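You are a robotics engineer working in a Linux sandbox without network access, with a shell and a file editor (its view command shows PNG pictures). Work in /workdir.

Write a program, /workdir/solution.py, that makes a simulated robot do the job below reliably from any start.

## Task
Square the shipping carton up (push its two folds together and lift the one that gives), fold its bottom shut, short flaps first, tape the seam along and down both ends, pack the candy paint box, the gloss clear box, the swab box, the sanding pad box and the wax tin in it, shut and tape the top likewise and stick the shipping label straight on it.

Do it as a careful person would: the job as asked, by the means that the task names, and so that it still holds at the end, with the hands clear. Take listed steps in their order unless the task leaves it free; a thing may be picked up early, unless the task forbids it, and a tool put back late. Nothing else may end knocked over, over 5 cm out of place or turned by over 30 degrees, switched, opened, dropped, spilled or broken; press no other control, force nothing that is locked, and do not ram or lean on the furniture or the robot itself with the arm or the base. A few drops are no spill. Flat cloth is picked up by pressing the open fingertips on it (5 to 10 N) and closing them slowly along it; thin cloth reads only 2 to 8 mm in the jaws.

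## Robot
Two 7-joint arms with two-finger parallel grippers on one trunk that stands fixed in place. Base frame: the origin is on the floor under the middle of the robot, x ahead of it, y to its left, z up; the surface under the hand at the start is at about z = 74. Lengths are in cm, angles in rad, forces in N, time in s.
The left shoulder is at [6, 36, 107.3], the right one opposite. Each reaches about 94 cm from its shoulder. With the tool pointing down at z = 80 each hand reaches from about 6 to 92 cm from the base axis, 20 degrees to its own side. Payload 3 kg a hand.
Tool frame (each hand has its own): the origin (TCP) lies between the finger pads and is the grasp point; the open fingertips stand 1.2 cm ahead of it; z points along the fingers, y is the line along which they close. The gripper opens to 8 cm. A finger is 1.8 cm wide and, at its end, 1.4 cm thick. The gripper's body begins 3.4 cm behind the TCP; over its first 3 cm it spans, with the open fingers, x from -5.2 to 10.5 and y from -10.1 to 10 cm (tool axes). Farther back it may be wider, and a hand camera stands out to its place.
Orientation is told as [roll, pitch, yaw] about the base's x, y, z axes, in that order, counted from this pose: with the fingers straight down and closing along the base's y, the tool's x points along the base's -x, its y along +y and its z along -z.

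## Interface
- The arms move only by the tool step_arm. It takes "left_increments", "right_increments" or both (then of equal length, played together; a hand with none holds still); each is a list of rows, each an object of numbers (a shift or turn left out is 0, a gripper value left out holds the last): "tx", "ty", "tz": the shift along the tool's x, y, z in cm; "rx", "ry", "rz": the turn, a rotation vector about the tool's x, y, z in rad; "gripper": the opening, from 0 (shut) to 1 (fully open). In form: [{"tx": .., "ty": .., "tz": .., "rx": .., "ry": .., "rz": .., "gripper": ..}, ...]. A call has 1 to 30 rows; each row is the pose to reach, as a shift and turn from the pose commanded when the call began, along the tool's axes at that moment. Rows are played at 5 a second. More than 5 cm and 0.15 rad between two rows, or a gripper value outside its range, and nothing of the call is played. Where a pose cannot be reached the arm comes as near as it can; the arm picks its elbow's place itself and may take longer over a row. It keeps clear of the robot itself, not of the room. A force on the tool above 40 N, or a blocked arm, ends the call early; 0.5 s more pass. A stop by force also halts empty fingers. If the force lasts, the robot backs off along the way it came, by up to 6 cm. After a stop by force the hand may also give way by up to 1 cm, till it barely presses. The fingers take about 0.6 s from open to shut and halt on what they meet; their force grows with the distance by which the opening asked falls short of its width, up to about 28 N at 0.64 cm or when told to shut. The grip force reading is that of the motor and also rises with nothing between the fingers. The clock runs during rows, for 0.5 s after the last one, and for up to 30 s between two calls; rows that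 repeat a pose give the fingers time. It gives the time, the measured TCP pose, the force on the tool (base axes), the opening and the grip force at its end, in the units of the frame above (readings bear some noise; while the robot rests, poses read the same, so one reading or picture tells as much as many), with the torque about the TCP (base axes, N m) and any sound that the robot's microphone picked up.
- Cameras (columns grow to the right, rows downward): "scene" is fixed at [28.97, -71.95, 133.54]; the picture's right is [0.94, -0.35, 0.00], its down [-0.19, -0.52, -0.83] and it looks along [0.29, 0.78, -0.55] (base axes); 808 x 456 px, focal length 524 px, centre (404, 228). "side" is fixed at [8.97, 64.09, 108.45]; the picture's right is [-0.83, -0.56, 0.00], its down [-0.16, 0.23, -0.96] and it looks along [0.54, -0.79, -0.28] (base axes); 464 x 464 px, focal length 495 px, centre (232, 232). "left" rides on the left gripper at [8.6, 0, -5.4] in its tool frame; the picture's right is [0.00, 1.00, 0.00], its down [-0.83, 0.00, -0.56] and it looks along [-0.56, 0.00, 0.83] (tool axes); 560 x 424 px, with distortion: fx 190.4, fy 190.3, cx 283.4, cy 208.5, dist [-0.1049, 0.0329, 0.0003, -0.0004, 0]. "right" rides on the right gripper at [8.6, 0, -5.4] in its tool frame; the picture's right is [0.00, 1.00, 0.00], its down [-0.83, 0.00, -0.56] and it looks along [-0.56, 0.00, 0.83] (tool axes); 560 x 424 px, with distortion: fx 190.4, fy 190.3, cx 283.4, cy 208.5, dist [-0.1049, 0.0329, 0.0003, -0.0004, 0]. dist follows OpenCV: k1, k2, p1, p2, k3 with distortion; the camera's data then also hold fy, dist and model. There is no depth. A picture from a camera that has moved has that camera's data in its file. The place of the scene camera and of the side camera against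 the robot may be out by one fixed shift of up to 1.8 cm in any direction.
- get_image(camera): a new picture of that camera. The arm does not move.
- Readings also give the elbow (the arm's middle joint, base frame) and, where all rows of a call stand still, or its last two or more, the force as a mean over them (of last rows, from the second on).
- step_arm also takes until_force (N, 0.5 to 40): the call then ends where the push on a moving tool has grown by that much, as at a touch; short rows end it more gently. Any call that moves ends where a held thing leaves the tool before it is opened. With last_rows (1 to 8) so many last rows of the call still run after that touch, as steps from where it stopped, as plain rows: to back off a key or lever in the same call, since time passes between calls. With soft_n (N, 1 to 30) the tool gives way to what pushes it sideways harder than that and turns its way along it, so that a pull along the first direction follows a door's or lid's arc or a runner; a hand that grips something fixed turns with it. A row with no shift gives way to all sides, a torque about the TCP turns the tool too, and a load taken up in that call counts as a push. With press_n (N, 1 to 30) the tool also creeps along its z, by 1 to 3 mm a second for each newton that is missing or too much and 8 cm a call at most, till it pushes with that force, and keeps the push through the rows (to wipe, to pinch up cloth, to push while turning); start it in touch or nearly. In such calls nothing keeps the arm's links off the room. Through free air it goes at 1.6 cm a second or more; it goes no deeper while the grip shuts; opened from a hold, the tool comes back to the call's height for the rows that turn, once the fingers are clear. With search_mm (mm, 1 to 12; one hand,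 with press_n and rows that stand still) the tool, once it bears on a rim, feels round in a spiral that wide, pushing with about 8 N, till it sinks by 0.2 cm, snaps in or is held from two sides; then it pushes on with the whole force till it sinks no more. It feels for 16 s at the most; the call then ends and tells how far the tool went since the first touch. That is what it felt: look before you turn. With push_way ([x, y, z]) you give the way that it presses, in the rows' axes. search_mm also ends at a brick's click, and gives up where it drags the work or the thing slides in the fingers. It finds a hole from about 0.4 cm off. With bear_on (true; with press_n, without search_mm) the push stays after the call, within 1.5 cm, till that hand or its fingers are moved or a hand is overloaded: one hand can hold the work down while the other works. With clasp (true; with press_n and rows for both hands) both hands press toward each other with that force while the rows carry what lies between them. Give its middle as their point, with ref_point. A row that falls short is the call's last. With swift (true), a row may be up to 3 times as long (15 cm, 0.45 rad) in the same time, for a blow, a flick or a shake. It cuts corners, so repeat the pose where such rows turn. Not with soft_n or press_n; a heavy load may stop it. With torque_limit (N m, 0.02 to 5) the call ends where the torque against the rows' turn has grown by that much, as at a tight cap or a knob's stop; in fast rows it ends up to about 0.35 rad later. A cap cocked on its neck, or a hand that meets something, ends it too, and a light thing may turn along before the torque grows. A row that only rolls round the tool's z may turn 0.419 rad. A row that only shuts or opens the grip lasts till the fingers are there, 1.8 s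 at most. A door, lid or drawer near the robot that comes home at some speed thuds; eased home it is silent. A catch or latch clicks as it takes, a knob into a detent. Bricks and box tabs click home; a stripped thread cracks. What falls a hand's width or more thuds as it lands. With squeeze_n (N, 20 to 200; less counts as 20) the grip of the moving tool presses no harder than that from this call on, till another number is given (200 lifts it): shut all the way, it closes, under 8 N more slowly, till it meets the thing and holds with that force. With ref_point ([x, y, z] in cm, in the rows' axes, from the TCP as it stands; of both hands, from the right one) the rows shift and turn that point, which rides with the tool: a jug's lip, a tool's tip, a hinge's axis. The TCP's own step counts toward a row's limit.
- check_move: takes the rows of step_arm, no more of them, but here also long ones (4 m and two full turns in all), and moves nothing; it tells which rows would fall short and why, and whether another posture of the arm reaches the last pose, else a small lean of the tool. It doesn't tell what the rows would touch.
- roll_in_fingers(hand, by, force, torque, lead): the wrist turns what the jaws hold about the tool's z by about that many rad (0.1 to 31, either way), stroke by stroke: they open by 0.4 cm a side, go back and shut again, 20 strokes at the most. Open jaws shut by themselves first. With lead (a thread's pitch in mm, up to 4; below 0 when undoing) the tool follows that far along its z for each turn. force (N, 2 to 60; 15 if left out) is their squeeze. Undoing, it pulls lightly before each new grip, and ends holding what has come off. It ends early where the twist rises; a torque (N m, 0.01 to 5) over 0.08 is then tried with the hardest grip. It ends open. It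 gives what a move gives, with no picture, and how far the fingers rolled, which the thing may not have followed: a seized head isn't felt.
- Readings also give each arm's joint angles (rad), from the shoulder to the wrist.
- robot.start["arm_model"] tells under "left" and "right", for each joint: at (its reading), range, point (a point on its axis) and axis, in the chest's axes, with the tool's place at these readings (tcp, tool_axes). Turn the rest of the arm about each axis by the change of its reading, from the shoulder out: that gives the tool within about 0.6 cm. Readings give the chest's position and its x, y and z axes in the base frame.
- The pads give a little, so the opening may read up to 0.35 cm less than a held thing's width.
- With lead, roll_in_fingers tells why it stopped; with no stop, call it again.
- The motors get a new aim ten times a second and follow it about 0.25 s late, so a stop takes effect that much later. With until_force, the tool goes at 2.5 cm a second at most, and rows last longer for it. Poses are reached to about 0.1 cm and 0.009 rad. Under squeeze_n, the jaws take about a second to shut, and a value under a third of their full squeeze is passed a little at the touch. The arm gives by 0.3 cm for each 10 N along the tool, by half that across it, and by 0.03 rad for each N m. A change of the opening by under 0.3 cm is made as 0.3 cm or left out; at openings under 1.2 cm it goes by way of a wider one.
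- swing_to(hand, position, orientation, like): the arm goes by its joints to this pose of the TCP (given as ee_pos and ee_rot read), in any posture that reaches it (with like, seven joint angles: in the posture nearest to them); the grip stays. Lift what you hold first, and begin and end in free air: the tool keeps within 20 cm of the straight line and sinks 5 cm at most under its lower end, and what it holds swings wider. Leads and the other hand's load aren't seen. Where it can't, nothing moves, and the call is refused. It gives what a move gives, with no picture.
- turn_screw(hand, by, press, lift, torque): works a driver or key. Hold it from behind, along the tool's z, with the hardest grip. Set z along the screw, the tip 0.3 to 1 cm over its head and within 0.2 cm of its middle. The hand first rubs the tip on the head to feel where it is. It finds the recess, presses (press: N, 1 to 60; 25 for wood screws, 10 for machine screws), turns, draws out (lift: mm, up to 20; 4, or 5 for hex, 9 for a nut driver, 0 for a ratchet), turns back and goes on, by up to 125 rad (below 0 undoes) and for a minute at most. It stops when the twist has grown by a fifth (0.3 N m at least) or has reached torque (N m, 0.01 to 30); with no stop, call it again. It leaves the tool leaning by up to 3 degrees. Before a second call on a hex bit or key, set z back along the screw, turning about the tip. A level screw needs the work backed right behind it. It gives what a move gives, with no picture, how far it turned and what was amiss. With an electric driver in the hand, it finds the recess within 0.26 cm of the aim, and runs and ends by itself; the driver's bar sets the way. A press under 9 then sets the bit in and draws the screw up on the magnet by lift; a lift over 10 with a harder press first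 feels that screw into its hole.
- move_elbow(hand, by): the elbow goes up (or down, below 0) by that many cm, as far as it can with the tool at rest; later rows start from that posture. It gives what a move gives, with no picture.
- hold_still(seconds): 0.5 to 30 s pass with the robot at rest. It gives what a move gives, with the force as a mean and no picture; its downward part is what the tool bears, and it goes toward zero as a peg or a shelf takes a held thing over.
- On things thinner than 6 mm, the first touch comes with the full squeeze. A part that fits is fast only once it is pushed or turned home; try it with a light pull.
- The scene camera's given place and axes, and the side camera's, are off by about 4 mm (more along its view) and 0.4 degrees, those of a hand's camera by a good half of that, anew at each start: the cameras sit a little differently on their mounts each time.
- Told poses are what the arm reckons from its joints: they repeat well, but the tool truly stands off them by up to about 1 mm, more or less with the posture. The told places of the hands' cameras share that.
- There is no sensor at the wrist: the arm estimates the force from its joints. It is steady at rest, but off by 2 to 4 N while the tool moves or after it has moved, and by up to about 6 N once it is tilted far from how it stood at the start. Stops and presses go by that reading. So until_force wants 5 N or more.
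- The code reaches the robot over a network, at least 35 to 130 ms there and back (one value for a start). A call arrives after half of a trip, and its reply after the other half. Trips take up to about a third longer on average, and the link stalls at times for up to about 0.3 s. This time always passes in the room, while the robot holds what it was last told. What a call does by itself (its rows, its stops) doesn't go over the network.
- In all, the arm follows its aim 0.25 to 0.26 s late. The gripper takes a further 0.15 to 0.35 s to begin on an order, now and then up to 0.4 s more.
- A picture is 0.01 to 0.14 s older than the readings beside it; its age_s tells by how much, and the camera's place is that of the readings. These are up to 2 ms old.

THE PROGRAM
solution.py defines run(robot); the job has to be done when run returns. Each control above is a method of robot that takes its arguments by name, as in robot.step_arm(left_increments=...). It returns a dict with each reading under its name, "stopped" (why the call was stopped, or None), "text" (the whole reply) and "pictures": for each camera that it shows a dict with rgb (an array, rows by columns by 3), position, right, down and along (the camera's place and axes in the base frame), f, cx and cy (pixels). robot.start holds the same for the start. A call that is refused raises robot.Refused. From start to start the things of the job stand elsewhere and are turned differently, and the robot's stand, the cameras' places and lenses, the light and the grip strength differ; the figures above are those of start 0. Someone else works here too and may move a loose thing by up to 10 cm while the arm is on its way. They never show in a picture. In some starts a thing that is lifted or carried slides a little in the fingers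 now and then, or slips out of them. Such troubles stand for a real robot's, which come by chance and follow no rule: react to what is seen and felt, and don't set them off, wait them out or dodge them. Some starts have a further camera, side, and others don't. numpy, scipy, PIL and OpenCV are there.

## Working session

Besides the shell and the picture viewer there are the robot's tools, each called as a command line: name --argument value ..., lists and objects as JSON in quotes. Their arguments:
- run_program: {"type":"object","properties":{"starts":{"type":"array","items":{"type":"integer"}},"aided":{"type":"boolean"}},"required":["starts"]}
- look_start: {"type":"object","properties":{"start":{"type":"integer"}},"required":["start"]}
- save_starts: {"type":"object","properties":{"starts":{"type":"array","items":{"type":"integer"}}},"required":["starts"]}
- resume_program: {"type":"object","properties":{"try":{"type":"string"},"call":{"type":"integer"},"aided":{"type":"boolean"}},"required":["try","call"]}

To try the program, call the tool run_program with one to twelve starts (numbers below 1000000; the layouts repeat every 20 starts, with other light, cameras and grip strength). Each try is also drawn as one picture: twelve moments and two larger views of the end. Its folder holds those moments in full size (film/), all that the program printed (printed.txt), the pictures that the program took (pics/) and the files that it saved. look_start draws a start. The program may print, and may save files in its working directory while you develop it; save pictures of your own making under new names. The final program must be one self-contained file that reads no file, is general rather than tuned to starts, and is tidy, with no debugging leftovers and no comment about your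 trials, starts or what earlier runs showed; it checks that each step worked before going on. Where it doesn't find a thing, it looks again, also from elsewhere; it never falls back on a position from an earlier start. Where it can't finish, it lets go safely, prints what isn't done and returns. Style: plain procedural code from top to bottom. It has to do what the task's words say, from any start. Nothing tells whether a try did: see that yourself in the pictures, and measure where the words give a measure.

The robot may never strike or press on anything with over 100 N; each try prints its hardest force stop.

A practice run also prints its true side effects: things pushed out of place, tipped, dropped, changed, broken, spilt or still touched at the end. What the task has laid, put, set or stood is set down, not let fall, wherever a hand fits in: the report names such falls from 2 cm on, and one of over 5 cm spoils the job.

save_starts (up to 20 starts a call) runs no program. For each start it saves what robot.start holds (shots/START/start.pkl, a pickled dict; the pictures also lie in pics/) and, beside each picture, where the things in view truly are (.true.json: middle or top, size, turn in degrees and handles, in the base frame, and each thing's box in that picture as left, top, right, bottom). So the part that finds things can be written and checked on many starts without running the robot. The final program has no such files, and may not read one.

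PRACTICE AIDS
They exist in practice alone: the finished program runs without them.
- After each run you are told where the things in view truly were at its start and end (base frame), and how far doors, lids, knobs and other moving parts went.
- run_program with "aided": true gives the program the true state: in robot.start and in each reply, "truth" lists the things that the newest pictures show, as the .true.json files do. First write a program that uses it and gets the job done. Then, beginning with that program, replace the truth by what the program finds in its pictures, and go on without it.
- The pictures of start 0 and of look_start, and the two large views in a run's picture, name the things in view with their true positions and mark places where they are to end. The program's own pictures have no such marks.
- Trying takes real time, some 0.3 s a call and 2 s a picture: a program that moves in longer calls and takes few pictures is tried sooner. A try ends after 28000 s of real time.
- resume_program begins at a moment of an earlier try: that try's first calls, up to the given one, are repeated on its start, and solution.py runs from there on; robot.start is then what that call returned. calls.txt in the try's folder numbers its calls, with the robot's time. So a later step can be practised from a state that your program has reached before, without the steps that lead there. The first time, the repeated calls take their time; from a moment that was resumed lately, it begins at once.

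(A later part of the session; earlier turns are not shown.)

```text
truly, at the start (base frame, cm): shipping carton middle [46.2, -11.1, 74.2], turned -90.0 degrees; candy paint box middle [38.7, 23.3, 76.7], turned 7.0 degrees; shipping carton inside top [41.8, -11.1, 82.8], turned -90.0 degrees; gloss clear box middle [54.6, 25.3, 76.7], turned 7.0 degrees; swab box middle [38.5, 13.2, 75.9], turned 7.0 degrees; sanding pad box middle [49.7, 14.6, 76.3], turned 7.0 degrees; wax tin middle [60.0, 15.9, 76.1], turned -83.0 degrees; shipping label middle [67.9, -29.1, 81.5], turned -97.0 degrees; goods board middle [48.3, 19.0, 74.4], turned -83.0 degrees; shipping carton back top flap middle [55.7, -28.0, 75.2], turned to 0.0 degrees (shut 90.0, open 0.0); shipping carton back wall middle [46.4, -28.1, 75.2], turned to 178.0 degrees (shut 90.0, open 0.0); shipping carton right top flap middle [55.4, -31.5, 74.5], turned to -0.0 degrees (shut 90.0, open 0.0); label feeder middle [70.5, -29.4, 77.7], turned -97.0 degrees; shipping carton right wall middle [46.4, -31.6, 74.5], turned to 2.0 degrees (shut 90.0, open 0.0); shipping carton front top flap middle [55.6, -11.0, 74.2], turned to 0.0 degrees (shut 90.0, open 0.0); shipping carton left top flap middle [55.2, -7.5, 74.9], turned to 0.0 degrees (shut 90.0, open 0.0)
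truly, at the end (base frame, cm): shipping carton middle [58.7, -5.4, 79.2], turned -91.0 degrees; candy paint box middle [52.9, -2.9, 76.5], turned 0.0 degrees; shipping carton inside top [50.0, -5.3, 74.8], turned -91.0 degrees; gloss clear box middle [47.5, -7.4, 76.4], turned 0.0 degrees; swab box middle [54.1, -5.2, 79.5], turned -1.0 degrees; sanding pad box middle [45.3, -5.6, 79.9], turned -1.0 degrees; wax tin middle [53.1, -5.0, 81.9], turned -4.0 degrees; shipping label middle [45.9, -8.2, 84.5], turned 0.0 degrees; shipping carton right top flap middle [49.9, -13.4, 83.9], turned to 90.0 degrees (shut 90.0, open 0.0); shipping carton left top flap middle [50.2, 2.3, 83.9], turned to 90.8 degrees (shut 90.0, open 0.0); shipping carton back top flap middle [45.7, -5.7, 84.3], turned to 90.1 degrees (shut 90.0, open 0.0); shipping carton front top flap middle [54.4, -5.4, 84.3], turned to 90.2 degrees (shut 90.0, open 0.0); shipping carton right wall middle [49.9, -17.7, 79.2], turned to 88.7 degrees (shut 90.0, open 0.0); shipping carton left wall middle [50.1, 6.7, 79.2], turned to 88.7 degrees (shut 90.0, open 0.0); shipping carton back wall middle [41.3, -5.6, 79.2], turned to 91.3 degrees (shut 90.0, open 0.0); shipping carton left bottom flap middle [50.2, 2.3, 74.5], turned to 89.7 degrees (shut 90.0, open 0.0)
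truly, parts that move: shipping carton back top flap turns from 90 (shut) to 0 (open) degrees: 0 at the start, 0 to 90.3 on the way, 90.1 at the end; shipping carton back wall turns from 90 (shut) to 0 (open) degrees: 178 at the start, 45.1 to 178 on the way, 91.3 at the end; shipping carton right top flap turns from 90 (shut) to 0 (open) degrees: -0 at the start, -0 to 147.9 on the way, 90 at the end; shipping carton right wall turns from 90 (shut) to 0 (open) degrees: 2 at the start, 2 to 134.9 on the way, 88.7 at the end; shipping carton front top flap turns from 90 (shut) to 0 (open) degrees: 0 at the start, 0 to 90.3 on the way, 90.2 at the end; shipping carton left top flap turns from 90 (shut) to 0 (open) degrees: 0 at the start, 0 to 149.5 on the way, 90.8 at the end; shipping carton right bottom flap turns from 90 (shut) to 0 (open) degrees: -0 at the start, -0 to 146.6 on the way, 89.7 at the end; shipping carton back bottom flap turns from 90 (shut) to 0 (open) degrees: 0 at the start, 0 to 90.3 on the way, 90 at the end
The carton is packed, taped and labelled.

start 84: the program ran to its end; ended at 1417 s after 638 calls; force stops 0; side effects: none; picture: runs/114_start84/film.png
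truly, at the start (base frame, cm): shipping carton middle [45.7, -8.4, 74.2], turned -78.0 degrees; candy paint box middle [41.4, 27.1, 76.7], turned -14.0 degrees; shipping carton inside top [41.3, -9.3, 82.8], turned -78.0 degrees; gloss clear box middle [56.9, 23.3, 76.7], turned -14.0 degrees; swab box middle [37.6, 17.8, 75.9], turned -14.0 degrees; sanding pad box middle [48.5, 15.1, 76.3], turned -14.0 degrees; wax tin middle [58.6, 12.6, 76.1], turned -104.0 degrees; shipping label middle [69.7, -26.8, 81.5], turned -96.0 degrees; goods board middle [48.8, 19.6, 74.4], turned -104.0 degrees; shipping carton back wall middle [49.1, -25.0, 75.2], turned to 178.0 degrees (shut 90.0, open 0.0); shipping carton back top flap middle [58.3, -23.1, 75.2], turned to 0.0 degrees (shut 90.0, open 0.0); shipping carton back bottom flap middle [39.9, -26.9, 75.2], turned to 0.0 degrees (shut 90.0, open 0.0); red tape gun middle [48.9, -44.9, 76.9], turned 6.0 degrees; shipping carton right bottom flap middle [41.0, -30.3, 74.5], turned to -0.0 degrees (shut 90.0, open 0.0); label feeder middle [72.3, -27.1, 77.7], turned -96.0 degrees; shipping carton front top flap middle [54.9, -6.5, 74.2], turned to 0.0 degrees (shut 90.0, open 0.0)
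truly, at the end (base frame, cm): shipping carton middle [58.6, -5.4, 79.2], turned -90.0 degrees; candy paint box middle [52.7, -3.2, 76.5], turned 0.0 degrees; shipping carton inside top [50.0, -5.4, 74.8], turned -90.0 degrees; gloss clear box middle [47.5, -7.6, 76.4], turned 0.0 degrees; swab box middle [54.2, -5.4, 79.5], turned 1.0 degrees; sanding pad box middle [45.3, -6.0, 79.9], turned 0.0 degrees; wax tin middle [53.1, -5.4, 81.9], turned -23.0 degrees; shipping label middle [45.8, -8.2, 84.5], turned 0.0 degrees; shipping carton right top flap middle [49.9, -13.4, 83.9], turned to 89.9 degrees (shut 90.0, open 0.0); shipping carton left top flap middle [50.0, 2.3, 83.9], turned to 89.9 degrees (shut 90.0, open 0.0); shipping carton back top flap middle [45.6, -5.8, 84.3], turned to 90.1 degrees (shut 90.0, open 0.0); shipping carton front top flap middle [54.3, -5.4, 84.3], turned to 90.2 degrees (shut 90.0, open 0.0); shipping carton left wall middle [49.9, 6.6, 79.2], turned to 88.6 degrees (shut 90.0, open 0.0); shipping carton right wall middle [49.9, -17.8, 79.2], turned to 88.6 degrees (shut 90.0, open 0.0); shipping carton back wall middle [41.3, -5.8, 79.2], turned to 91.4 degrees (shut 90.0, open 0.0); shipping carton right bottom flap middle [49.9, -13.4, 74.5], turned to 89.7 degrees (shut 90.0, open 0.0)
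truly, parts that move: shipping carton back wall turns from 90 (shut) to 0 (open) degrees: 178 at the start, 45 to 178 on the way, 91.4 at the end; shipping carton back top flap turns from 90 (shut) to 0 (open) degrees: 0 at the start, 0 to 90.3 on the way, 90.1 at the end; shipping carton back bottom flap turns from 90 (shut) to 0 (open) degrees: 0 at the start, 0 to 90.3 on the way, 90 at the end; shipping carton right bottom flap turns from 90 (shut) to 0 (open) degrees: -0 at the start, -0 to 145 on the way, 89.7 at the end; shipping carton front top flap turns from 90 (shut) to 0 (open) degrees: 0 at the start, 0 to 90.3 on the way, 90.2 at the end; shipping carton left wall turns from 90 (shut) to 0 (open) degrees: 2 at the start, 2 to 135 on the way, 88.6 at the end; shipping carton left bottom flap turns from 90 (shut) to 0 (open) degrees: 0 at the start, 0 to 148.4 on the way, 89.7 at the end; shipping carton front bottom flap turns from 90 (shut) to 0 (open) degrees: 0 at the start, 0 to 90.3 on the way, 90 at the end
The carton is packed, taped and labelled.

start 85: the program ran to its end; ended at 1402 s after 647 calls; force stops 0; side effects: none; picture: runs/114_start85/film.png
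truly, at the start (base frame, cm): shipping carton middle [47.5, -3.6, 74.2], turned -87.0 degrees; candy paint box middle [42.6, 25.0, 76.7], turned 0.0 degrees; shipping carton inside top [43.0, -3.9, 82.8], turned -87.0 degrees; gloss clear box middle [58.6, 25.1, 76.7], turned 0.0 degrees; swab box middle [41.2, 15.0, 75.9], turned 0.0 degrees; sanding pad box middle [52.5, 15.1, 76.3], turned 0.0 degrees; wax tin middle [62.9, 15.2, 76.1], turned -90.0 degrees; shipping label middle [69.6, -28.5, 81.5], turned -98.0 degrees; shipping carton back top flap middle [57.8, -20.1, 75.2], turned to 0.0 degrees (shut 90.0, open 0.0); shipping carton right top flap middle [57.6, -23.6, 74.5], turned to -0.0 degrees (shut 90.0, open 0.0); shipping carton back wall middle [48.4, -20.6, 75.2], turned to 178.0 degrees (shut 90.0, open 0.0); shipping carton front top flap middle [56.8, -3.1, 74.2], turned to 0.0 degrees (shut 90.0, open 0.0); shipping carton right wall middle [48.6, -24.1, 74.5], turned to 2.0 degrees (shut 90.0, open 0.0); shipping carton left top flap middle [56.3, 0.4, 74.9], turned to 0.0 degrees (shut 90.0, open 0.0); label feeder middle [72.2, -28.9, 77.7], turned -98.0 degrees; shipping carton left wall middle [47.3, -0.1, 74.9], turned to 2.0 degrees (shut 90.0, open 0.0)
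truly, at the end (base frame, cm): shipping carton middle [58.7, -5.2, 79.2], turned -91.0 degrees; candy paint box middle [52.9, -3.1, 76.5], turned 0.0 degrees; shipping carton inside top [50.1, -5.2, 74.8], turned -91.0 degrees; gloss clear box middle [47.5, -7.5, 76.4], turned 0.0 degrees; swab box middle [54.2, -5.1, 79.5], turned 0.0 degrees; sanding pad box middle [45.4, -5.7, 79.9], turned -1.0 degrees; wax tin middle [53.0, -5.1, 81.9], turned -10.0 degrees; shipping label middle [46.0, -8.1, 84.5], turned 0.0 degrees; shipping carton right top flap middle [49.8, -13.3, 83.9], turned to 90.7 degrees (shut 90.0, open 0.0); shipping carton left top flap middle [50.3, 2.4, 83.9], turned to 89.9 degrees (shut 90.0, open 0.0); shipping carton back top flap middle [45.7, -5.7, 84.3], turned to 90.1 degrees (shut 90.0, open 0.0); shipping carton front top flap middle [54.4, -5.2, 84.3], turned to 90.2 degrees (shut 90.0, open 0.0); shipping carton right wall middle [49.9, -17.6, 79.2], turned to 87.9 degrees (shut 90.0, open 0.0); shipping carton left wall middle [50.2, 6.7, 79.2], turned to 87.9 degrees (shut 90.0, open 0.0); shipping carton back wall middle [41.4, -5.7, 79.2], turned to 92.1 degrees (shut 90.0, open 0.0); shipping carton right bottom flap middle [49.8, -13.3, 74.5], turned to 89.7 degrees (shut 90.0, open 0.0)
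truly, parts that move: shipping carton back top flap turns from 90 (shut) to 0 (open) degrees: 0 at the start, 0 to 90.3 on the way, 90.1 at the end; shipping carton right top flap turns from 90 (shut) to 0 (open) degrees: -0 at the start, -0 to 149.6 on the way, 90.7 at the end; shipping carton back wall turns from 90 (shut) to 0 (open) degrees: 178 at the start, 45.2 to 178 on the way, 92.1 at the end; shipping carton front top flap turns from 90 (shut) to 0 (open) degrees: 0 at the start, -0.2 to 90.3 on the way, 90.2 at the end; shipping carton right wall turns from 90 (shut) to 0 (open) degrees: 2 at the start, 2 to 134.8 on the way, 87.9 at the end; shipping carton left top flap turns from 90 (shut) to 0 (open) degrees: 0 at the start, 0 to 145.4 on the way, 89.9 at the end; shipping carton left wall turns from 90 (shut) to 0 (open) degrees: 2 at the start, 2 to 134.8 on the way, 87.9 at the end; shipping carton right bottom flap turns from 90 (shut) to 0 (open) degrees: -0 at the start, -0 to 147.3 on the way, 89.7 at the end
The carton is packed, taped and labelled.

start 86: the program ran to its end; ended at 1371 s after 644 calls; force stops 0; side effects: none; picture: runs/114_start86/film.png
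truly, at the start (base frame, cm): shipping carton middle [46.6, -7.7, 74.2], turned -93.0 degrees; candy paint box middle [41.4, 23.6, 76.7], turned 3.0 degrees; shipping carton inside top [42.2, -7.5, 82.8], turned -93.0 degrees; gloss clear box middle [57.4, 24.4, 76.7], turned 3.0 degrees; swab box middle [40.4, 13.6, 75.9], turned 3.0 degrees; sanding pad box middle [51.7, 14.1, 76.3], turned 3.0 degrees; wax tin middle [62.1, 14.6, 76.1], turned -87.0 degrees; shipping label middle [68.8, -28.1, 81.5], turned -102.0 degrees; label feeder middle [71.3, -28.6, 77.7], turned -102.0 degrees; shipping carton back top flap middle [55.2, -25.1, 75.2], turned to 0.0 degrees (shut 90.0, open 0.0); shipping carton right top flap middle [54.7, -28.6, 74.5], turned to -0.0 degrees (shut 90.0, open 0.0); shipping carton back wall middle [45.9, -24.7, 75.2], turned to 178.0 degrees (shut 90.0, open 0.0); shipping carton right wall middle [45.7, -28.2, 74.5], turned to 2.0 degrees (shut 90.0, open 0.0); goods board middle [50.7, 18.5, 74.4], turned -87.0 degrees; red tape gun middle [49.8, -45.8, 76.9], turned 8.0 degrees; shipping carton front top flap middle [56.0, -8.1, 74.2], turned to 0.0 degrees (shut 90.0, open 0.0)
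truly, at the end (base frame, cm): shipping carton middle [58.7, -5.5, 79.2], turned -90.0 degrees; candy paint box middle [53.0, -3.1, 76.5], turned 1.0 degrees; shipping carton inside top [50.1, -5.4, 74.8], turned -90.0 degrees; gloss clear box middle [47.7, -7.6, 76.4], turned 1.0 degrees; swab box middle [54.4, -5.1, 79.5], turned -1.0 degrees; sanding pad box middle [45.5, -5.9, 79.9], turned -1.0 degrees; wax tin middle [53.1, -5.3, 81.9], turned -7.0 degrees; shipping label middle [46.1, -8.1, 84.5], turned 0.0 degrees; shipping carton right top flap middle [49.9, -13.5, 83.9], turned to 89.9 degrees (shut 90.0, open 0.0); shipping carton left top flap middle [50.2, 2.3, 83.9], turned to 89.9 degrees (shut 90.0, open 0.0); shipping carton back top flap middle [45.7, -5.8, 84.3], turned to 90.1 degrees (shut 90.0, open 0.0); shipping carton front top flap middle [54.4, -5.4, 84.3], turned to 90.2 degrees (shut 90.0, open 0.0); shipping carton right wall middle [49.9, -17.8, 79.2], turned to 88.6 degrees (shut 90.0, open 0.0); shipping carton left wall middle [50.1, 6.6, 79.2], turned to 88.6 degrees (shut 90.0, open 0.0); shipping carton back wall middle [41.4, -5.7, 79.2], turned to 91.4 degrees (shut 90.0, open 0.0); shipping carton right bottom flap middle [49.9, -13.5, 74.5], turned to 89.7 degrees (shut 90.0, open 0.0)
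truly, parts that move: shipping carton back top flap turns from 90 (shut) to 0 (open) degrees: 0 at the start, 0 to 90.3 on the way, 90.1 at the end; shipping carton right top flap turns from 90 (shut) to 0 (open) degrees: -0 at the start, -0 to 146.8 on the way, 89.9 at the end; shipping carton back wall turns from 90 (shut) to 0 (open) degrees: 178 at the start, 45.1 to 178 on the way, 91.4 at the end; shipping carton right wall turns from 90 (shut) to 0 (open) degrees: 2 at the start, 2 to 134.9 on the way, 88.6 at the end; shipping carton front top flap turns from 90 (shut) to 0 (open) degrees: 0 at the start, 0 to 90.3 on the way, 90.2 at the end; shipping carton left top flap turns from 90 (shut) to 0 (open) degrees: 0 at the start, 0 to 145.7 on the way, 89.9 at the end; shipping carton right bottom flap turns from 90 (shut) to 0 (open) degrees: -0 at the start, -0 to 145.5 on the way, 89.7 at the end; shipping carton back bottom flap turns from 90 (shut) to 0 (open) degrees: 0 at the start, 0 to 90.3 on the way, 90 at the end
The carton is packed, taped and labelled.

start 87: the program ran to its end; ended at 1327 s after 639 calls; force stops 0; side effects: none; picture: runs/114_start87/film.png
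truly, at the start (base frame, cm): shipping carton middle [47.8, -11.1, 74.2], turned -78.0 degrees; candy paint box middle [38.3, 24.1, 76.7], turned 3.0 degrees; shipping carton inside top [43.4, -12.0, 82.8], turned -78.0 degrees; gloss clear box middle [54.3, 25.0, 76.7], turned 3.0 degrees; swab box middle [37.4, 14.1, 75.9], turned 3.0 degrees; sanding pad box middle [48.7, 14.7, 76.3], turned 3.0 degrees; wax tin middle [59.0, 15.3, 76.1], turned -87.0 degrees; shipping label middle [68.6, -29.7, 81.5], turned -75.0 degrees; label feeder middle [71.1, -29.0, 77.7], turned -75.0 degrees; shipping carton back top flap middle [60.5, -25.7, 75.2], turned to 0.0 degrees (shut 90.0, open 0.0); goods board middle [47.6, 19.1, 74.4], turned -87.0 degrees; shipping carton back wall middle [51.3, -27.7, 75.2], turned to 178.0 degrees (shut 90.0, open 0.0); shipping carton right wall middle [52.1, -31.1, 74.5], turned to 2.0 degrees (shut 90.0, open 0.0); red tape gun middle [50.7, -47.5, 76.9], turned -2.0 degrees; shipping carton back bottom flap middle [42.1, -29.6, 75.2], turned to 0.0 degrees (shut 90.0, open 0.0); shipping carton right bottom flap middle [43.3, -33.0, 74.5], turned to -0.0 degrees (shut 90.0, open 0.0)
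truly, at the end (base frame, cm): shipping carton middle [58.6, -5.2, 79.2], turned -90.0 degrees; candy paint box middle [52.7, -3.1, 76.5], turned 1.0 degrees; shipping carton inside top [49.9, -5.2, 74.8], turned -90.0 degrees; gloss clear box middle [47.5, -7.6, 76.4], turned 1.0 degrees; swab box middle [54.0, -5.1, 79.5], turned 0.0 degrees; sanding pad box middle [45.2, -5.8, 79.9], turned -1.0 degrees; wax tin middle [52.8, -5.2, 81.9], turned -8.0 degrees; shipping label middle [46.0, -8.2, 84.5], turned 1.0 degrees; shipping carton left top flap middle [50.0, 2.4, 83.9], turned to 90.3 degrees (shut 90.0, open 0.0); shipping carton right top flap middle [49.8, -13.3, 83.9], turned to 90.0 degrees (shut 90.0, open 0.0); shipping carton back top flap middle [45.5, -5.8, 84.3], turned to 90.1 degrees (shut 90.0, open 0.0); shipping carton front top flap middle [54.3, -5.2, 84.3], turned to 90.2 degrees (shut 90.0, open 0.0); shipping carton left wall middle [49.9, 6.7, 79.2], turned to 88.0 degrees (shut 90.0, open 0.0); shipping carton right wall middle [49.9, -17.7, 79.2], turned to 88.0 degrees (shut 90.0, open 0.0); shipping carton back wall middle [41.2, -5.8, 79.2], turned to 92.0 degrees (shut 90.0, open 0.0); shipping carton left bottom flap middle [50.0, 2.4, 74.5], turned to 89.7 degrees (shut 90.0, open 0.0)
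truly, parts that move: shipping carton back top flap turns from 90 (shut) to 0 (open) degrees: 0 at the start, -0.7 to 90.3 on the way, 90.1 at the end; shipping carton back wall turns from 90 (shut) to 0 (open) degrees: 178 at the start, 45.4 to 178 on the way, 92 at the end; shipping carton right wall turns from 90 (shut) to 0 (open) degrees: 2 at the start, 2 to 134.6 on the way, 88 at the end; shipping carton back bottom flap turns from 90 (shut) to 0 (open) degrees: 0 at the start, 0 to 90.3 on the way, 90 at the end; shipping carton right bottom flap turns from 90 (shut) to 0 (open) degrees: -0 at the start, -0 to 148.1 on the way, 89.7 at the end; shipping carton left bottom flap turns from 90 (shut) to 0 (open) degrees: 0 at the start, 0 to 148.9 on the way, 89.7 at the end; shipping carton left wall turns from 90 (shut) to 0 (open) degrees: 2 at the start, 2 to 134.6 on the way, 88 at the end; shipping carton front bottom flap turns from 90 (shut) to 0 (open) degrees: 0 at the start, 0 to 90.3 on the way, 90 at the end
The carton is packed, taped and labelled.

start 88: the program ran to its end; ended at 1425 s after 665 calls; force stops 0; side effects: none; picture: runs/114_start88/film.png
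truly, at the start (base frame, cm): shipping carton middle [43.8, -7.2, 74.2], turned -95.0 degrees; candy paint box middle [42.5, 24.7, 76.7], turned 1.0 degrees; shipping carton inside top [39.4, -6.8, 82.8], turned -95.0 degrees; gloss clear box middle [58.5, 24.8, 76.7], turned 1.0 degrees; swab box middle [41.1, 14.7, 75.9], turned 1.0 degrees; sanding pad box middle [52.4, 14.8, 76.3], turned 1.0 degrees; wax tin middle [62.8, 14.9, 76.1], turned -89.0 degrees; shipping label middle [71.5, -27.8, 81.5], turned -78.0 degrees; goods board middle [51.5, 19.3, 74.4], turned -89.0 degrees; shipping carton back top flap middle [51.6, -25.0, 75.2], turned to 0.0 degrees (shut 90.0, open 0.0); label feeder middle [74.0, -27.2, 77.7], turned -78.0 degrees; shipping carton right top flap middle [50.9, -28.4, 74.5], turned to -0.0 degrees (shut 90.0, open 0.0); shipping carton front top flap middle [53.1, -8.1, 74.2], turned to 0.0 degrees (shut 90.0, open 0.0); shipping carton left top flap middle [53.1, -4.5, 74.9], turned to 0.0 degrees (shut 90.0, open 0.0); shipping carton back wall middle [42.3, -24.1, 75.2], turned to 178.0 degrees (shut 90.0, open 0.0); shipping carton right wall middle [41.9, -27.6, 74.5], turned to 2.0 degrees (shut 90.0, open 0.0)
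truly, at the end (base frame, cm): shipping carton middle [58.7, -5.6, 79.2], turned -91.0 degrees; candy paint box middle [52.7, -3.2, 76.5], turned 0.0 degrees; shipping carton inside top [50.0, -5.4, 74.8], turned -91.0 degrees; gloss clear box middle [47.6, -7.6, 76.4], turned 0.0 degrees; swab box middle [54.0, -5.4, 79.5], turned 0.0 degrees; sanding pad box middle [45.5, -5.9, 79.9], turned -1.0 degrees; wax tin middle [52.9, -5.3, 81.9], turned -10.0 degrees; shipping label middle [46.0, -8.1, 84.5], turned 0.0 degrees; shipping carton right top flap middle [49.8, -13.5, 83.9], turned to 90.5 degrees (shut 90.0, open 0.0); shipping carton left top flap middle [50.2, 2.3, 83.9], turned to 90.0 degrees (shut 90.0, open 0.0); shipping carton back top flap middle [45.6, -5.7, 84.3], turned to 90.1 degrees (shut 90.0, open 0.0); shipping carton front top flap middle [54.3, -5.5, 84.3], turned to 90.2 degrees (shut 90.0, open 0.0); shipping carton right wall middle [49.8, -17.8, 79.2], turned to 88.8 degrees (shut 90.0, open 0.0); shipping carton left wall middle [50.1, 6.6, 79.2], turned to 88.8 degrees (shut 90.0, open 0.0); shipping carton back wall middle [41.3, -5.7, 79.2], turned to 91.2 degrees (shut 90.0, open 0.0); shipping carton right bottom flap middle [49.8, -13.5, 74.5], turned to 89.7 degrees (shut 90.0, open 0.0)
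truly, parts that move: shipping carton back top flap turns from 90 (shut) to 0 (open) degrees: 0 at the start, -0.3 to 90.3 on the way, 90.1 at the end; shipping carton right top flap turns from 90 (shut) to 0 (open) degrees: -0 at the start, -0 to 150.5 on the way, 90.5 at the end; shipping carton front top flap turns from 90 (shut) to 0 (open) degrees: 0 at the start, 0 to 90.3 on the way, 90.2 at the end; shipping carton left top flap turns from 90 (shut) to 0 (open) degrees: 0 at the start, 0 to 148.1 on the way, 90 at the end; shipping carton back wall turns from 90 (shut) to 0 (open) degrees: 178 at the start, 45.1 to 178 on the way, 91.2 at the end; shipping carton right wall turns from 90 (shut) to 0 (open) degrees: 2 at the start, 2 to 134.9 on the way, 88.8 at the end; shipping carton left wall turns from 90 (shut) to 0 (open) degrees: 2 at the start, 2 to 134.9 on the way, 88.8 at the end; shipping carton right bottom flap turns from 90 (shut) to 0 (open) degrees: -0 at the start, -0 to 151.5 on the way, 89.7 at the end
The carton is packed, taped and labelled.

start 89: the program ran to its end; ended at 1456 s after 665 calls; force stops 0; side effects: none; picture: runs/114_start89/film.png
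truly, at the start (base frame, cm): shipping carton middle [44.2, -4.5, 74.2], turned -88.0 degrees; candy paint box middle [38.6, 24.5, 76.7], turned 2.0 degrees; shipping carton inside top [39.7, -4.7, 82.8], turned -88.0 degrees; gloss clear box middle [54.5, 25.1, 76.7], turned 2.0 degrees; swab box middle [37.4, 14.4, 75.9], turned 2.0 degrees; sanding pad box middle [48.7, 14.9, 76.3], turned 2.0 degrees; wax tin middle [59.1, 15.3, 76.1], turned -88.0 degrees; shipping label middle [69.8, -27.3, 81.5], turned -103.0 degrees; shipping carton back top flap middle [54.2, -21.2, 75.2], turned to 0.0 degrees (shut 90.0, open 0.0); shipping carton right top flap middle [53.9, -24.7, 74.5], turned to -0.0 degrees (shut 90.0, open 0.0); shipping carton back wall middle [44.8, -21.5, 75.2], turned to 178.0 degrees (shut 90.0, open 0.0); shipping carton right wall middle [44.9, -25.0, 74.5], turned to 2.0 degrees (shut 90.0, open 0.0); label feeder middle [72.3, -27.9, 77.7], turned -103.0 degrees; shipping carton front top flap middle [53.5, -4.2, 74.2], turned to 0.0 degrees (shut 90.0, open 0.0); shipping carton back bottom flap middle [35.4, -21.8, 75.2], turned to 0.0 degrees (shut 90.0, open 0.0); shipping carton left top flap middle [53.0, -0.7, 74.9], turned to 0.0 degrees (shut 90.0, open 0.0)
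truly, at the end (base frame, cm): shipping carton middle [58.7, -5.5, 79.2], turned -91.0 degrees; candy paint box middle [52.8, -3.1, 76.5], turned 0.0 degrees; shipping carton inside top [50.0, -5.3, 74.8], turned -91.0 degrees; gloss clear box middle [47.8, -7.5, 76.4], turned 0.0 degrees; swab box middle [54.1, -5.3, 79.5], turned 0.0 degrees; sanding pad box middle [45.5, -5.8, 79.9], turned -1.0 degrees; wax tin middle [52.9, -5.3, 81.9], turned -11.0 degrees; shipping label middle [46.0, -8.2, 84.5], turned 0.0 degrees; shipping carton right top flap middle [49.8, -13.5, 83.9], turned to 90.7 degrees (shut 90.0, open 0.0); shipping carton left top flap middle [50.3, 2.3, 83.9], turned to 89.9 degrees (shut 90.0, open 0.0); shipping carton back top flap middle [45.7, -5.8, 84.3], turned to 90.1 degrees (shut 90.0, open 0.0); shipping carton front top flap middle [54.4, -5.4, 84.3], turned to 90.2 degrees (shut 90.0, open 0.0); shipping carton right wall middle [49.8, -17.8, 79.2], turned to 88.2 degrees (shut 90.0, open 0.0); shipping carton left wall middle [50.2, 6.6, 79.2], turned to 88.2 degrees (shut 90.0, open 0.0); shipping carton back wall middle [41.4, -5.7, 79.2], turned to 91.8 degrees (shut 90.0, open 0.0); shipping carton right bottom flap middle [49.8, -13.5, 74.5], turned to 89.7 degrees (shut 90.0, open 0.0)
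truly, parts that move: shipping carton back top flap turns from 90 (shut) to 0 (open) degrees: 0 at the start, 0 to 90.3 on the way, 90.1 at the end; shipping carton right top flap turns from 90 (shut) to 0 (open) degrees: -0 at the start, -0.1 to 149.2 on the way, 90.7 at the end; shipping carton back wall turns from 90 (shut) to 0 (open) degrees: 178 at the start, 45 to 178 on the way, 91.8 at the end; shipping carton right wall turns from 90 (shut) to 0 (open) degrees: 2 at the start, 2 to 135 on the way, 88.2 at the end; shipping carton front top flap turns from 90 (shut) to 0 (open) degrees: 0 at the start, 0 to 90.3 on the way, 90.2 at the end; shipping carton back bottom flap turns from 90 (shut) to 0 (open) degrees: 0 at the start, 0 to 90.3 on the way, 90 at the end; shipping carton left top flap turns from 90 (shut) to 0 (open) degrees: 0 at the start, 0 to 146.7 on the way, 89.9 at the end; shipping carton right bottom flap turns from 90 (shut) to 0 (open) degrees: -0 at the start, -0 to 146.7 on the way, 89.7 at the end
Trouble while trying to pack the wax tin: a move ended early: stopped in row 4 (left hand): the held thing left the tool; the commanded pose is now the measured one
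The carton is packed, taped and labelled.

start 90: the program ran to its end; ended at 1369 s after 638 calls; force stops 0; side effects: none; picture: runs/114_start90/film.png
truly, at the start (base frame, cm): shipping carton middle [44.8, -7.5, 74.2], turned -96.0 degrees; candy paint box middle [41.8, 25.5, 76.7], turned -7.0 degrees; shipping carton inside top [40.4, -7.1, 82.8], turned -96.0 degrees; gloss clear box middle [57.7, 23.5, 76.7], turned -7.0 degrees; swab box middle [39.1, 15.7, 75.9], turned -7.0 degrees; sanding pad box middle [50.3, 14.3, 76.3], turned -7.0 degrees; wax tin middle [60.6, 13.1, 76.1], turned -97.0 degrees; shipping label middle [66.9, -27.2, 81.5], turned -95.0 degrees; goods board middle [50.1, 18.9, 74.4], turned -97.0 degrees; label feeder middle [69.5, -27.5, 77.7], turned -95.0 degrees; shipping carton back top flap middle [52.4, -25.4, 75.2], turned to 0.0 degrees (shut 90.0, open 0.0); shipping carton right top flap middle [51.6, -28.8, 74.5], turned to -0.0 degrees (shut 90.0, open 0.0); shipping carton front top flap middle [54.1, -8.5, 74.2], turned to 0.0 degrees (shut 90.0, open 0.0); shipping carton left top flap middle [54.1, -4.9, 74.9], turned to 0.0 degrees (shut 90.0, open 0.0); shipping carton back wall middle [43.1, -24.4, 75.2], turned to 178.0 degrees (shut 90.0, open 0.0); shipping carton right wall middle [42.7, -27.9, 74.5], turned to 2.0 degrees (shut 90.0, open 0.0)
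truly, at the end (base frame, cm): shipping carton middle [58.7, -5.4, 79.2], turned -90.0 degrees; candy paint box middle [52.9, -3.2, 76.5], turned 1.0 degrees; shipping carton inside top [50.0, -5.4, 74.8], turned -90.0 degrees; gloss clear box middle [47.7, -7.6, 76.4], turned 1.0 degrees; swab box middle [54.4, -5.1, 79.5], turned 0.0 degrees; sanding pad box middle [45.6, -6.0, 79.9], turned 0.0 degrees; wax tin middle [53.2, -5.2, 81.9], turned -17.0 degrees; shipping label middle [46.1, -8.2, 84.5], turned 1.0 degrees; shipping carton right top flap middle [49.9, -13.5, 83.9], turned to 90.5 degrees (shut 90.0, open 0.0); shipping carton left top flap middle [50.1, 2.3, 83.9], turned to 90.2 degrees (shut 90.0, open 0.0); shipping carton back top flap middle [45.7, -5.8, 84.3], turned to 90.1 degrees (shut 90.0, open 0.0); shipping carton front top flap middle [54.4, -5.4, 84.3], turned to 90.2 degrees (shut 90.0, open 0.0); shipping carton right wall middle [50.0, -17.8, 79.2], turned to 88.7 degrees (shut 90.0, open 0.0); shipping carton left wall middle [50.1, 6.6, 79.2], turned to 88.7 degrees (shut 90.0, open 0.0); shipping carton back wall middle [41.4, -5.8, 79.2], turned to 91.3 degrees (shut 90.0, open 0.0); shipping carton right bottom flap middle [49.9, -13.5, 74.5], turned to 89.7 degrees (shut 90.0, open 0.0)
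truly, parts that move: shipping carton back top flap turns from 90 (shut) to 0 (open) degrees: 0 at the start, -0.1 to 90.3 on the way, 90.1 at the end; shipping carton right top flap turns from 90 (shut) to 0 (open) degrees: -0 at the start, -0 to 148.9 on the way, 90.5 at the end; shipping carton front top flap turns from 90 (shut) to 0 (open) degrees: 0 at the start, -0.7 to 90.3 on the way, 90.2 at the end; shipping carton left top flap turns from 90 (shut) to 0 (open) degrees: 0 at the start, 0 to 148.2 on the way, 90.2 at the end; shipping carton back wall turns from 90 (shut) to 0 (open) degrees: 178 at the start, 45.2 to 178 on the way, 91.3 at the end; shipping carton right wall turns from 90 (shut) to 0 (open) degrees: 2 at the start, 2 to 134.8 on the way, 88.7 at the end; shipping carton right bottom flap turns from 90 (shut) to 0 (open) degrees: -0 at the start, -0 to 150.5 on the way, 89.7 at the end; shipping carton left bottom flap turns from 90 (shut) to 0 (open) degrees: 0 at the start, 0 to 146.9 on the way, 89.7 at the end
The carton is packed, taped and labelled.

start 91: the program ran to its end; ended at 1338 s after 642 calls; force stops 0; side effects: none; picture: runs/114_start91/film.png
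truly, at the start (base frame, cm): shipping carton middle [45.3, -7.9, 74.2], turned -100.0 degrees; candy paint box middle [39.6, 23.3, 76.7], turned 8.0 degrees; shipping carton inside top [40.9, -7.1, 82.8], turned -100.0 degrees; gloss clear box middle [55.4, 25.5, 76.7], turned 8.0 degrees; swab box middle [39.5, 13.2, 75.9], turned 8.0 degrees; sanding pad box middle [50.7, 14.8, 76.3], turned 8.0 degrees; wax tin middle [61.0, 16.3, 76.1], turned -82.0 degrees; shipping label middle [68.3, -27.9, 81.5], turned -104.0 degrees; shipping carton back top flap middle [51.5, -26.3, 75.2], turned to 0.0 degrees (shut 90.0, open 0.0); shipping carton right top flap middle [50.4, -29.7, 74.5], turned to -0.0 degrees (shut 90.0, open 0.0); goods board middle [49.2, 19.1, 74.4], turned -82.0 degrees; shipping carton back wall middle [42.2, -24.6, 75.2], turned to 178.0 degrees (shut 90.0, open 0.0); shipping carton right wall middle [41.6, -28.1, 74.5], turned to 2.0 degrees (shut 90.0, open 0.0); shipping carton front top flap middle [54.5, -9.6, 74.2], turned to 0.0 degrees (shut 90.0, open 0.0); label feeder middle [70.9, -28.5, 77.7], turned -104.0 degrees; shipping carton left top flap middle [54.8, -6.1, 74.9], turned to 0.0 degrees (shut 90.0, open 0.0)
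truly, at the end (base frame, cm): shipping carton middle [58.6, -5.4, 79.2], turned -90.0 degrees; candy paint box middle [52.8, -3.2, 76.5], turned 1.0 degrees; shipping carton inside top [49.9, -5.4, 74.8], turned -90.0 degrees; gloss clear box middle [47.6, -7.7, 76.4], turned 1.0 degrees; swab box middle [54.1, -5.2, 79.5], turned -1.0 degrees; sanding pad box middle [45.5, -6.0, 79.9], turned 0.0 degrees; wax tin middle [52.9, -5.3, 81.9], turned -2.0 degrees; shipping label middle [46.0, -8.2, 84.5], turned 0.0 degrees; shipping carton left top flap middle [50.1, 2.3, 83.9], turned to 89.9 degrees (shut 90.0, open 0.0); shipping carton right top flap middle [49.8, -13.4, 83.9], turned to 90.4 degrees (shut 90.0, open 0.0); shipping carton back top flap middle [45.6, -5.8, 84.3], turned to 90.1 degrees (shut 90.0, open 0.0); shipping carton front top flap middle [54.3, -5.4, 84.3], turned to 90.2 degrees (shut 90.0, open 0.0); shipping carton left wall middle [49.9, 6.6, 79.2], turned to 88.5 degrees (shut 90.0, open 0.0); shipping carton right wall middle [49.9, -17.8, 79.2], turned to 88.5 degrees (shut 90.0, open 0.0); shipping carton back wall middle [41.2, -5.8, 79.2], turned to 91.5 degrees (shut 90.0, open 0.0); shipping carton left bottom flap middle [50.0, 2.3, 74.5], turned to 89.7 degrees (shut 90.0, open 0.0)
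truly, parts that move: shipping carton back top flap turns from 90 (shut) to 0 (open) degrees: 0 at the start, 0 to 90.3 on the way, 90.1 at the end; shipping carton right top flap turns from 90 (shut) to 0 (open) degrees: -0 at the start, -0 to 149.2 on the way, 90.4 at the end; shipping carton back wall turns from 90 (shut) to 0 (open) degrees: 178 at the start, 45 to 178 on the way, 91.5 at the end; shipping carton right wall turns from 90 (shut) to 0 (open) degrees: 2 at the start, 2 to 135 on the way, 88.5 at the end; shipping carton front top flap turns from 90 (shut) to 0 (open) degrees: 0 at the start, 0 to 90.3 on the way, 90.2 at the end; shipping carton left top flap turns from 90 (shut) to 0 (open) degrees: 0 at the start, 0 to 147 on the way, 89.9 at the end; shipping carton left wall turns from 90 (shut) to 0 (open) degrees: 2 at the start, 2 to 135 on the way, 88.5 at the end; shipping carton right bottom flap turns from 90 (shut) to 0 (open) degrees: -0 at the start, -0 to 144.3 on the way, 89.7 at the end
The carton is packed, taped and labelled.
```

```bash
cd /workdir && cmp solution.py tmp/final_v3.py && echo same && wc -l solution.py && cat endmap.py && ls -d */114* 2>/dev/null | head -20; ls
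```

```text
same
1544 solution.py
#!/usr/bin/env python3
"""endmap.py RUN...: per run one row: the two tape-check views of the bottom and of the top, and the last scene picture."""
import sys, glob, re
from PIL import Image, ImageDraw
rows=[]
for run in sys.argv[1:]:
    d=glob.glob(f'/workdir/runs/{run}*')
    for r in sorted(d):
        rows.append(r)
o=Image.new('RGB',(1280,230*len(rows)))
for k,r in enumerate(rows):
    f=sorted(glob.glob(r+'/film/*.png'))
    im=Image.open(r+'/film.png').convert('RGB')
    a=Image.open(f[-1]).convert('RGB'); w,h=a.size
    o.paste(a.crop((int(w*.15),int(h*.15),int(w*.95),h)).resize((384,230)),(0,230*k))
    for j,ff in enumerate(f[6:8]):
        a=Image.open(ff).convert('RGB'); o.paste(a.crop((int(w*.2),int(h*.1),int(w*.8),int(h*.95))).resize((288,230)),(384+288*j,230*k))
    pics=sorted(glob.glob(r+'/pics/*.png'),key=lambda p:int(re.search(r'/(\d+)_[a-z]+\.png',p).group(1)))
    o.paste(Image.open(pics[-1]).convert('RGB').resize((304,230)),(960,230*k))
    ImageDraw.Draw(o).text((3,230*k+3),r.split('/')[-1],fill='red')
o.save('/workdir/tmp/o.png')
runs/114_start80
runs/114_start81
runs/114_start82
runs/114_start83
runs/114_start84
runs/114_start85
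runs/114_start86
runs/114_start87
runs/114_start88
runs/114_start89
runs/114_start90
runs/114_start91
__pycache__
calls.sh
crop.sh
endmap.py
fin
fin_063
fin_070
fin_100
fin_105
fin_old
kin.py
last.sh
lg.sh
logs.sh
mk.sh
mk2.sh
mkfinal.py
mont.py
parts
picmap.py
pics
pk.py
py
runs
shots
show.sh
solution.py
start0
sum.py
tmp
vis.py
```

```bash
cd /workdir && ls runs/114_start81 runs/114_start81/film; grep -n -i -E "force|stop" runs/114_start81/calls.txt | grep -v until_force | head -20; echo; cat runs/114_start81/printed.txt; echo ----; cat runs/114_start88/printed.txt; echo ---; cat runs/114_start89/printed.txt; tail -40 runs/114_start81/calls.txt | cut -c1-200
```

```text
runs/114_start81:
calls.txt
film
film.png
pics
printed.txt
solution.py

runs/114_start81/film:
00_0s.png
01_56s.png
02_110s.png
03_158s.png
04_227s.png
05_324s.png
06_463s.png
07_642s.png
08_895s.png
09_1062s.png
10_1242s.png
11_1413s.png

The carton is packed, taped and labelled.
----
The carton is packed, taped and labelled.
---
Trouble while trying to pack the wax tin: a move ended early: stopped in row 4 (left hand): the held thing left the tool; the commanded pose is now the measured one
The carton is packed, taped and labelled.
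601 1358.4 s get_image
602 1359.5 s step_arm
603 1365.4 s step_arm
604 1366.9 s swing_to
605 1368.3 s swing_to
606 1369.5 s step_arm
607 1371.0 s step_arm
608 1373.4 s step_arm
609 1376.2 s step_arm
610 1377.6 s step_arm
611 1378.4 s step_arm
612 1379.2 s step_arm
613 1380.4 s step_arm
614 1381.2 s step_arm
615 1382.0 s step_arm
616 1383.2 s step_arm
617 1384.0 s step_arm
618 1384.8 s step_arm
619 1386.0 s step_arm
620 1386.8 s step_arm
621 1387.6 s step_arm
622 1388.8 s step_arm
623 1389.6 s step_arm
624 1391.4 s step_arm
625 1393.0 s swing_to
626 1394.5 s swing_to
627 1396.9 s step_arm
628 1397.0 s get_image
629 1398.2 s swing_to
630 1399.3 s swing_to
631 1400.6 s swing_to
632 1402.3 s swing_to
633 1404.0 s swing_to
634 1405.2 s swing_to
635 1406.3 s swing_to
636 1407.4 s swing_to
637 1408.5 s swing_to
638 1409.6 s swing_to
639 1412.4 s step_arm
640 1412.5 s get_image
```

```bash
cd /workdir && cat > tmp/end114.py <<'E'
import glob
from PIL import Image, ImageDraw
rs=sorted(glob.glob('/workdir/runs/114_*'))
o=Image.new('RGB',(4*480,3*330))
for k,r in enumerate(rs):
    f=sorted(glob.glob(r+'/film/*.png'))
    a=Image.open(f[-1]).convert('RGB'); w,h=a.size
    o.paste(a.crop((int(w*.15),int(h*.1),int(w*.92),h)).resize((480,330)),(480*(k%4),330*(k//4)))
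    ImageDraw.Draw(o).text((480*(k%4)+3,330*(k//4)+3),r.split('/')[-1],fill='red')
o.save('/workdir/tmp/o.png')
E
python3 tmp/end114.py
```

```text
(no output)
```

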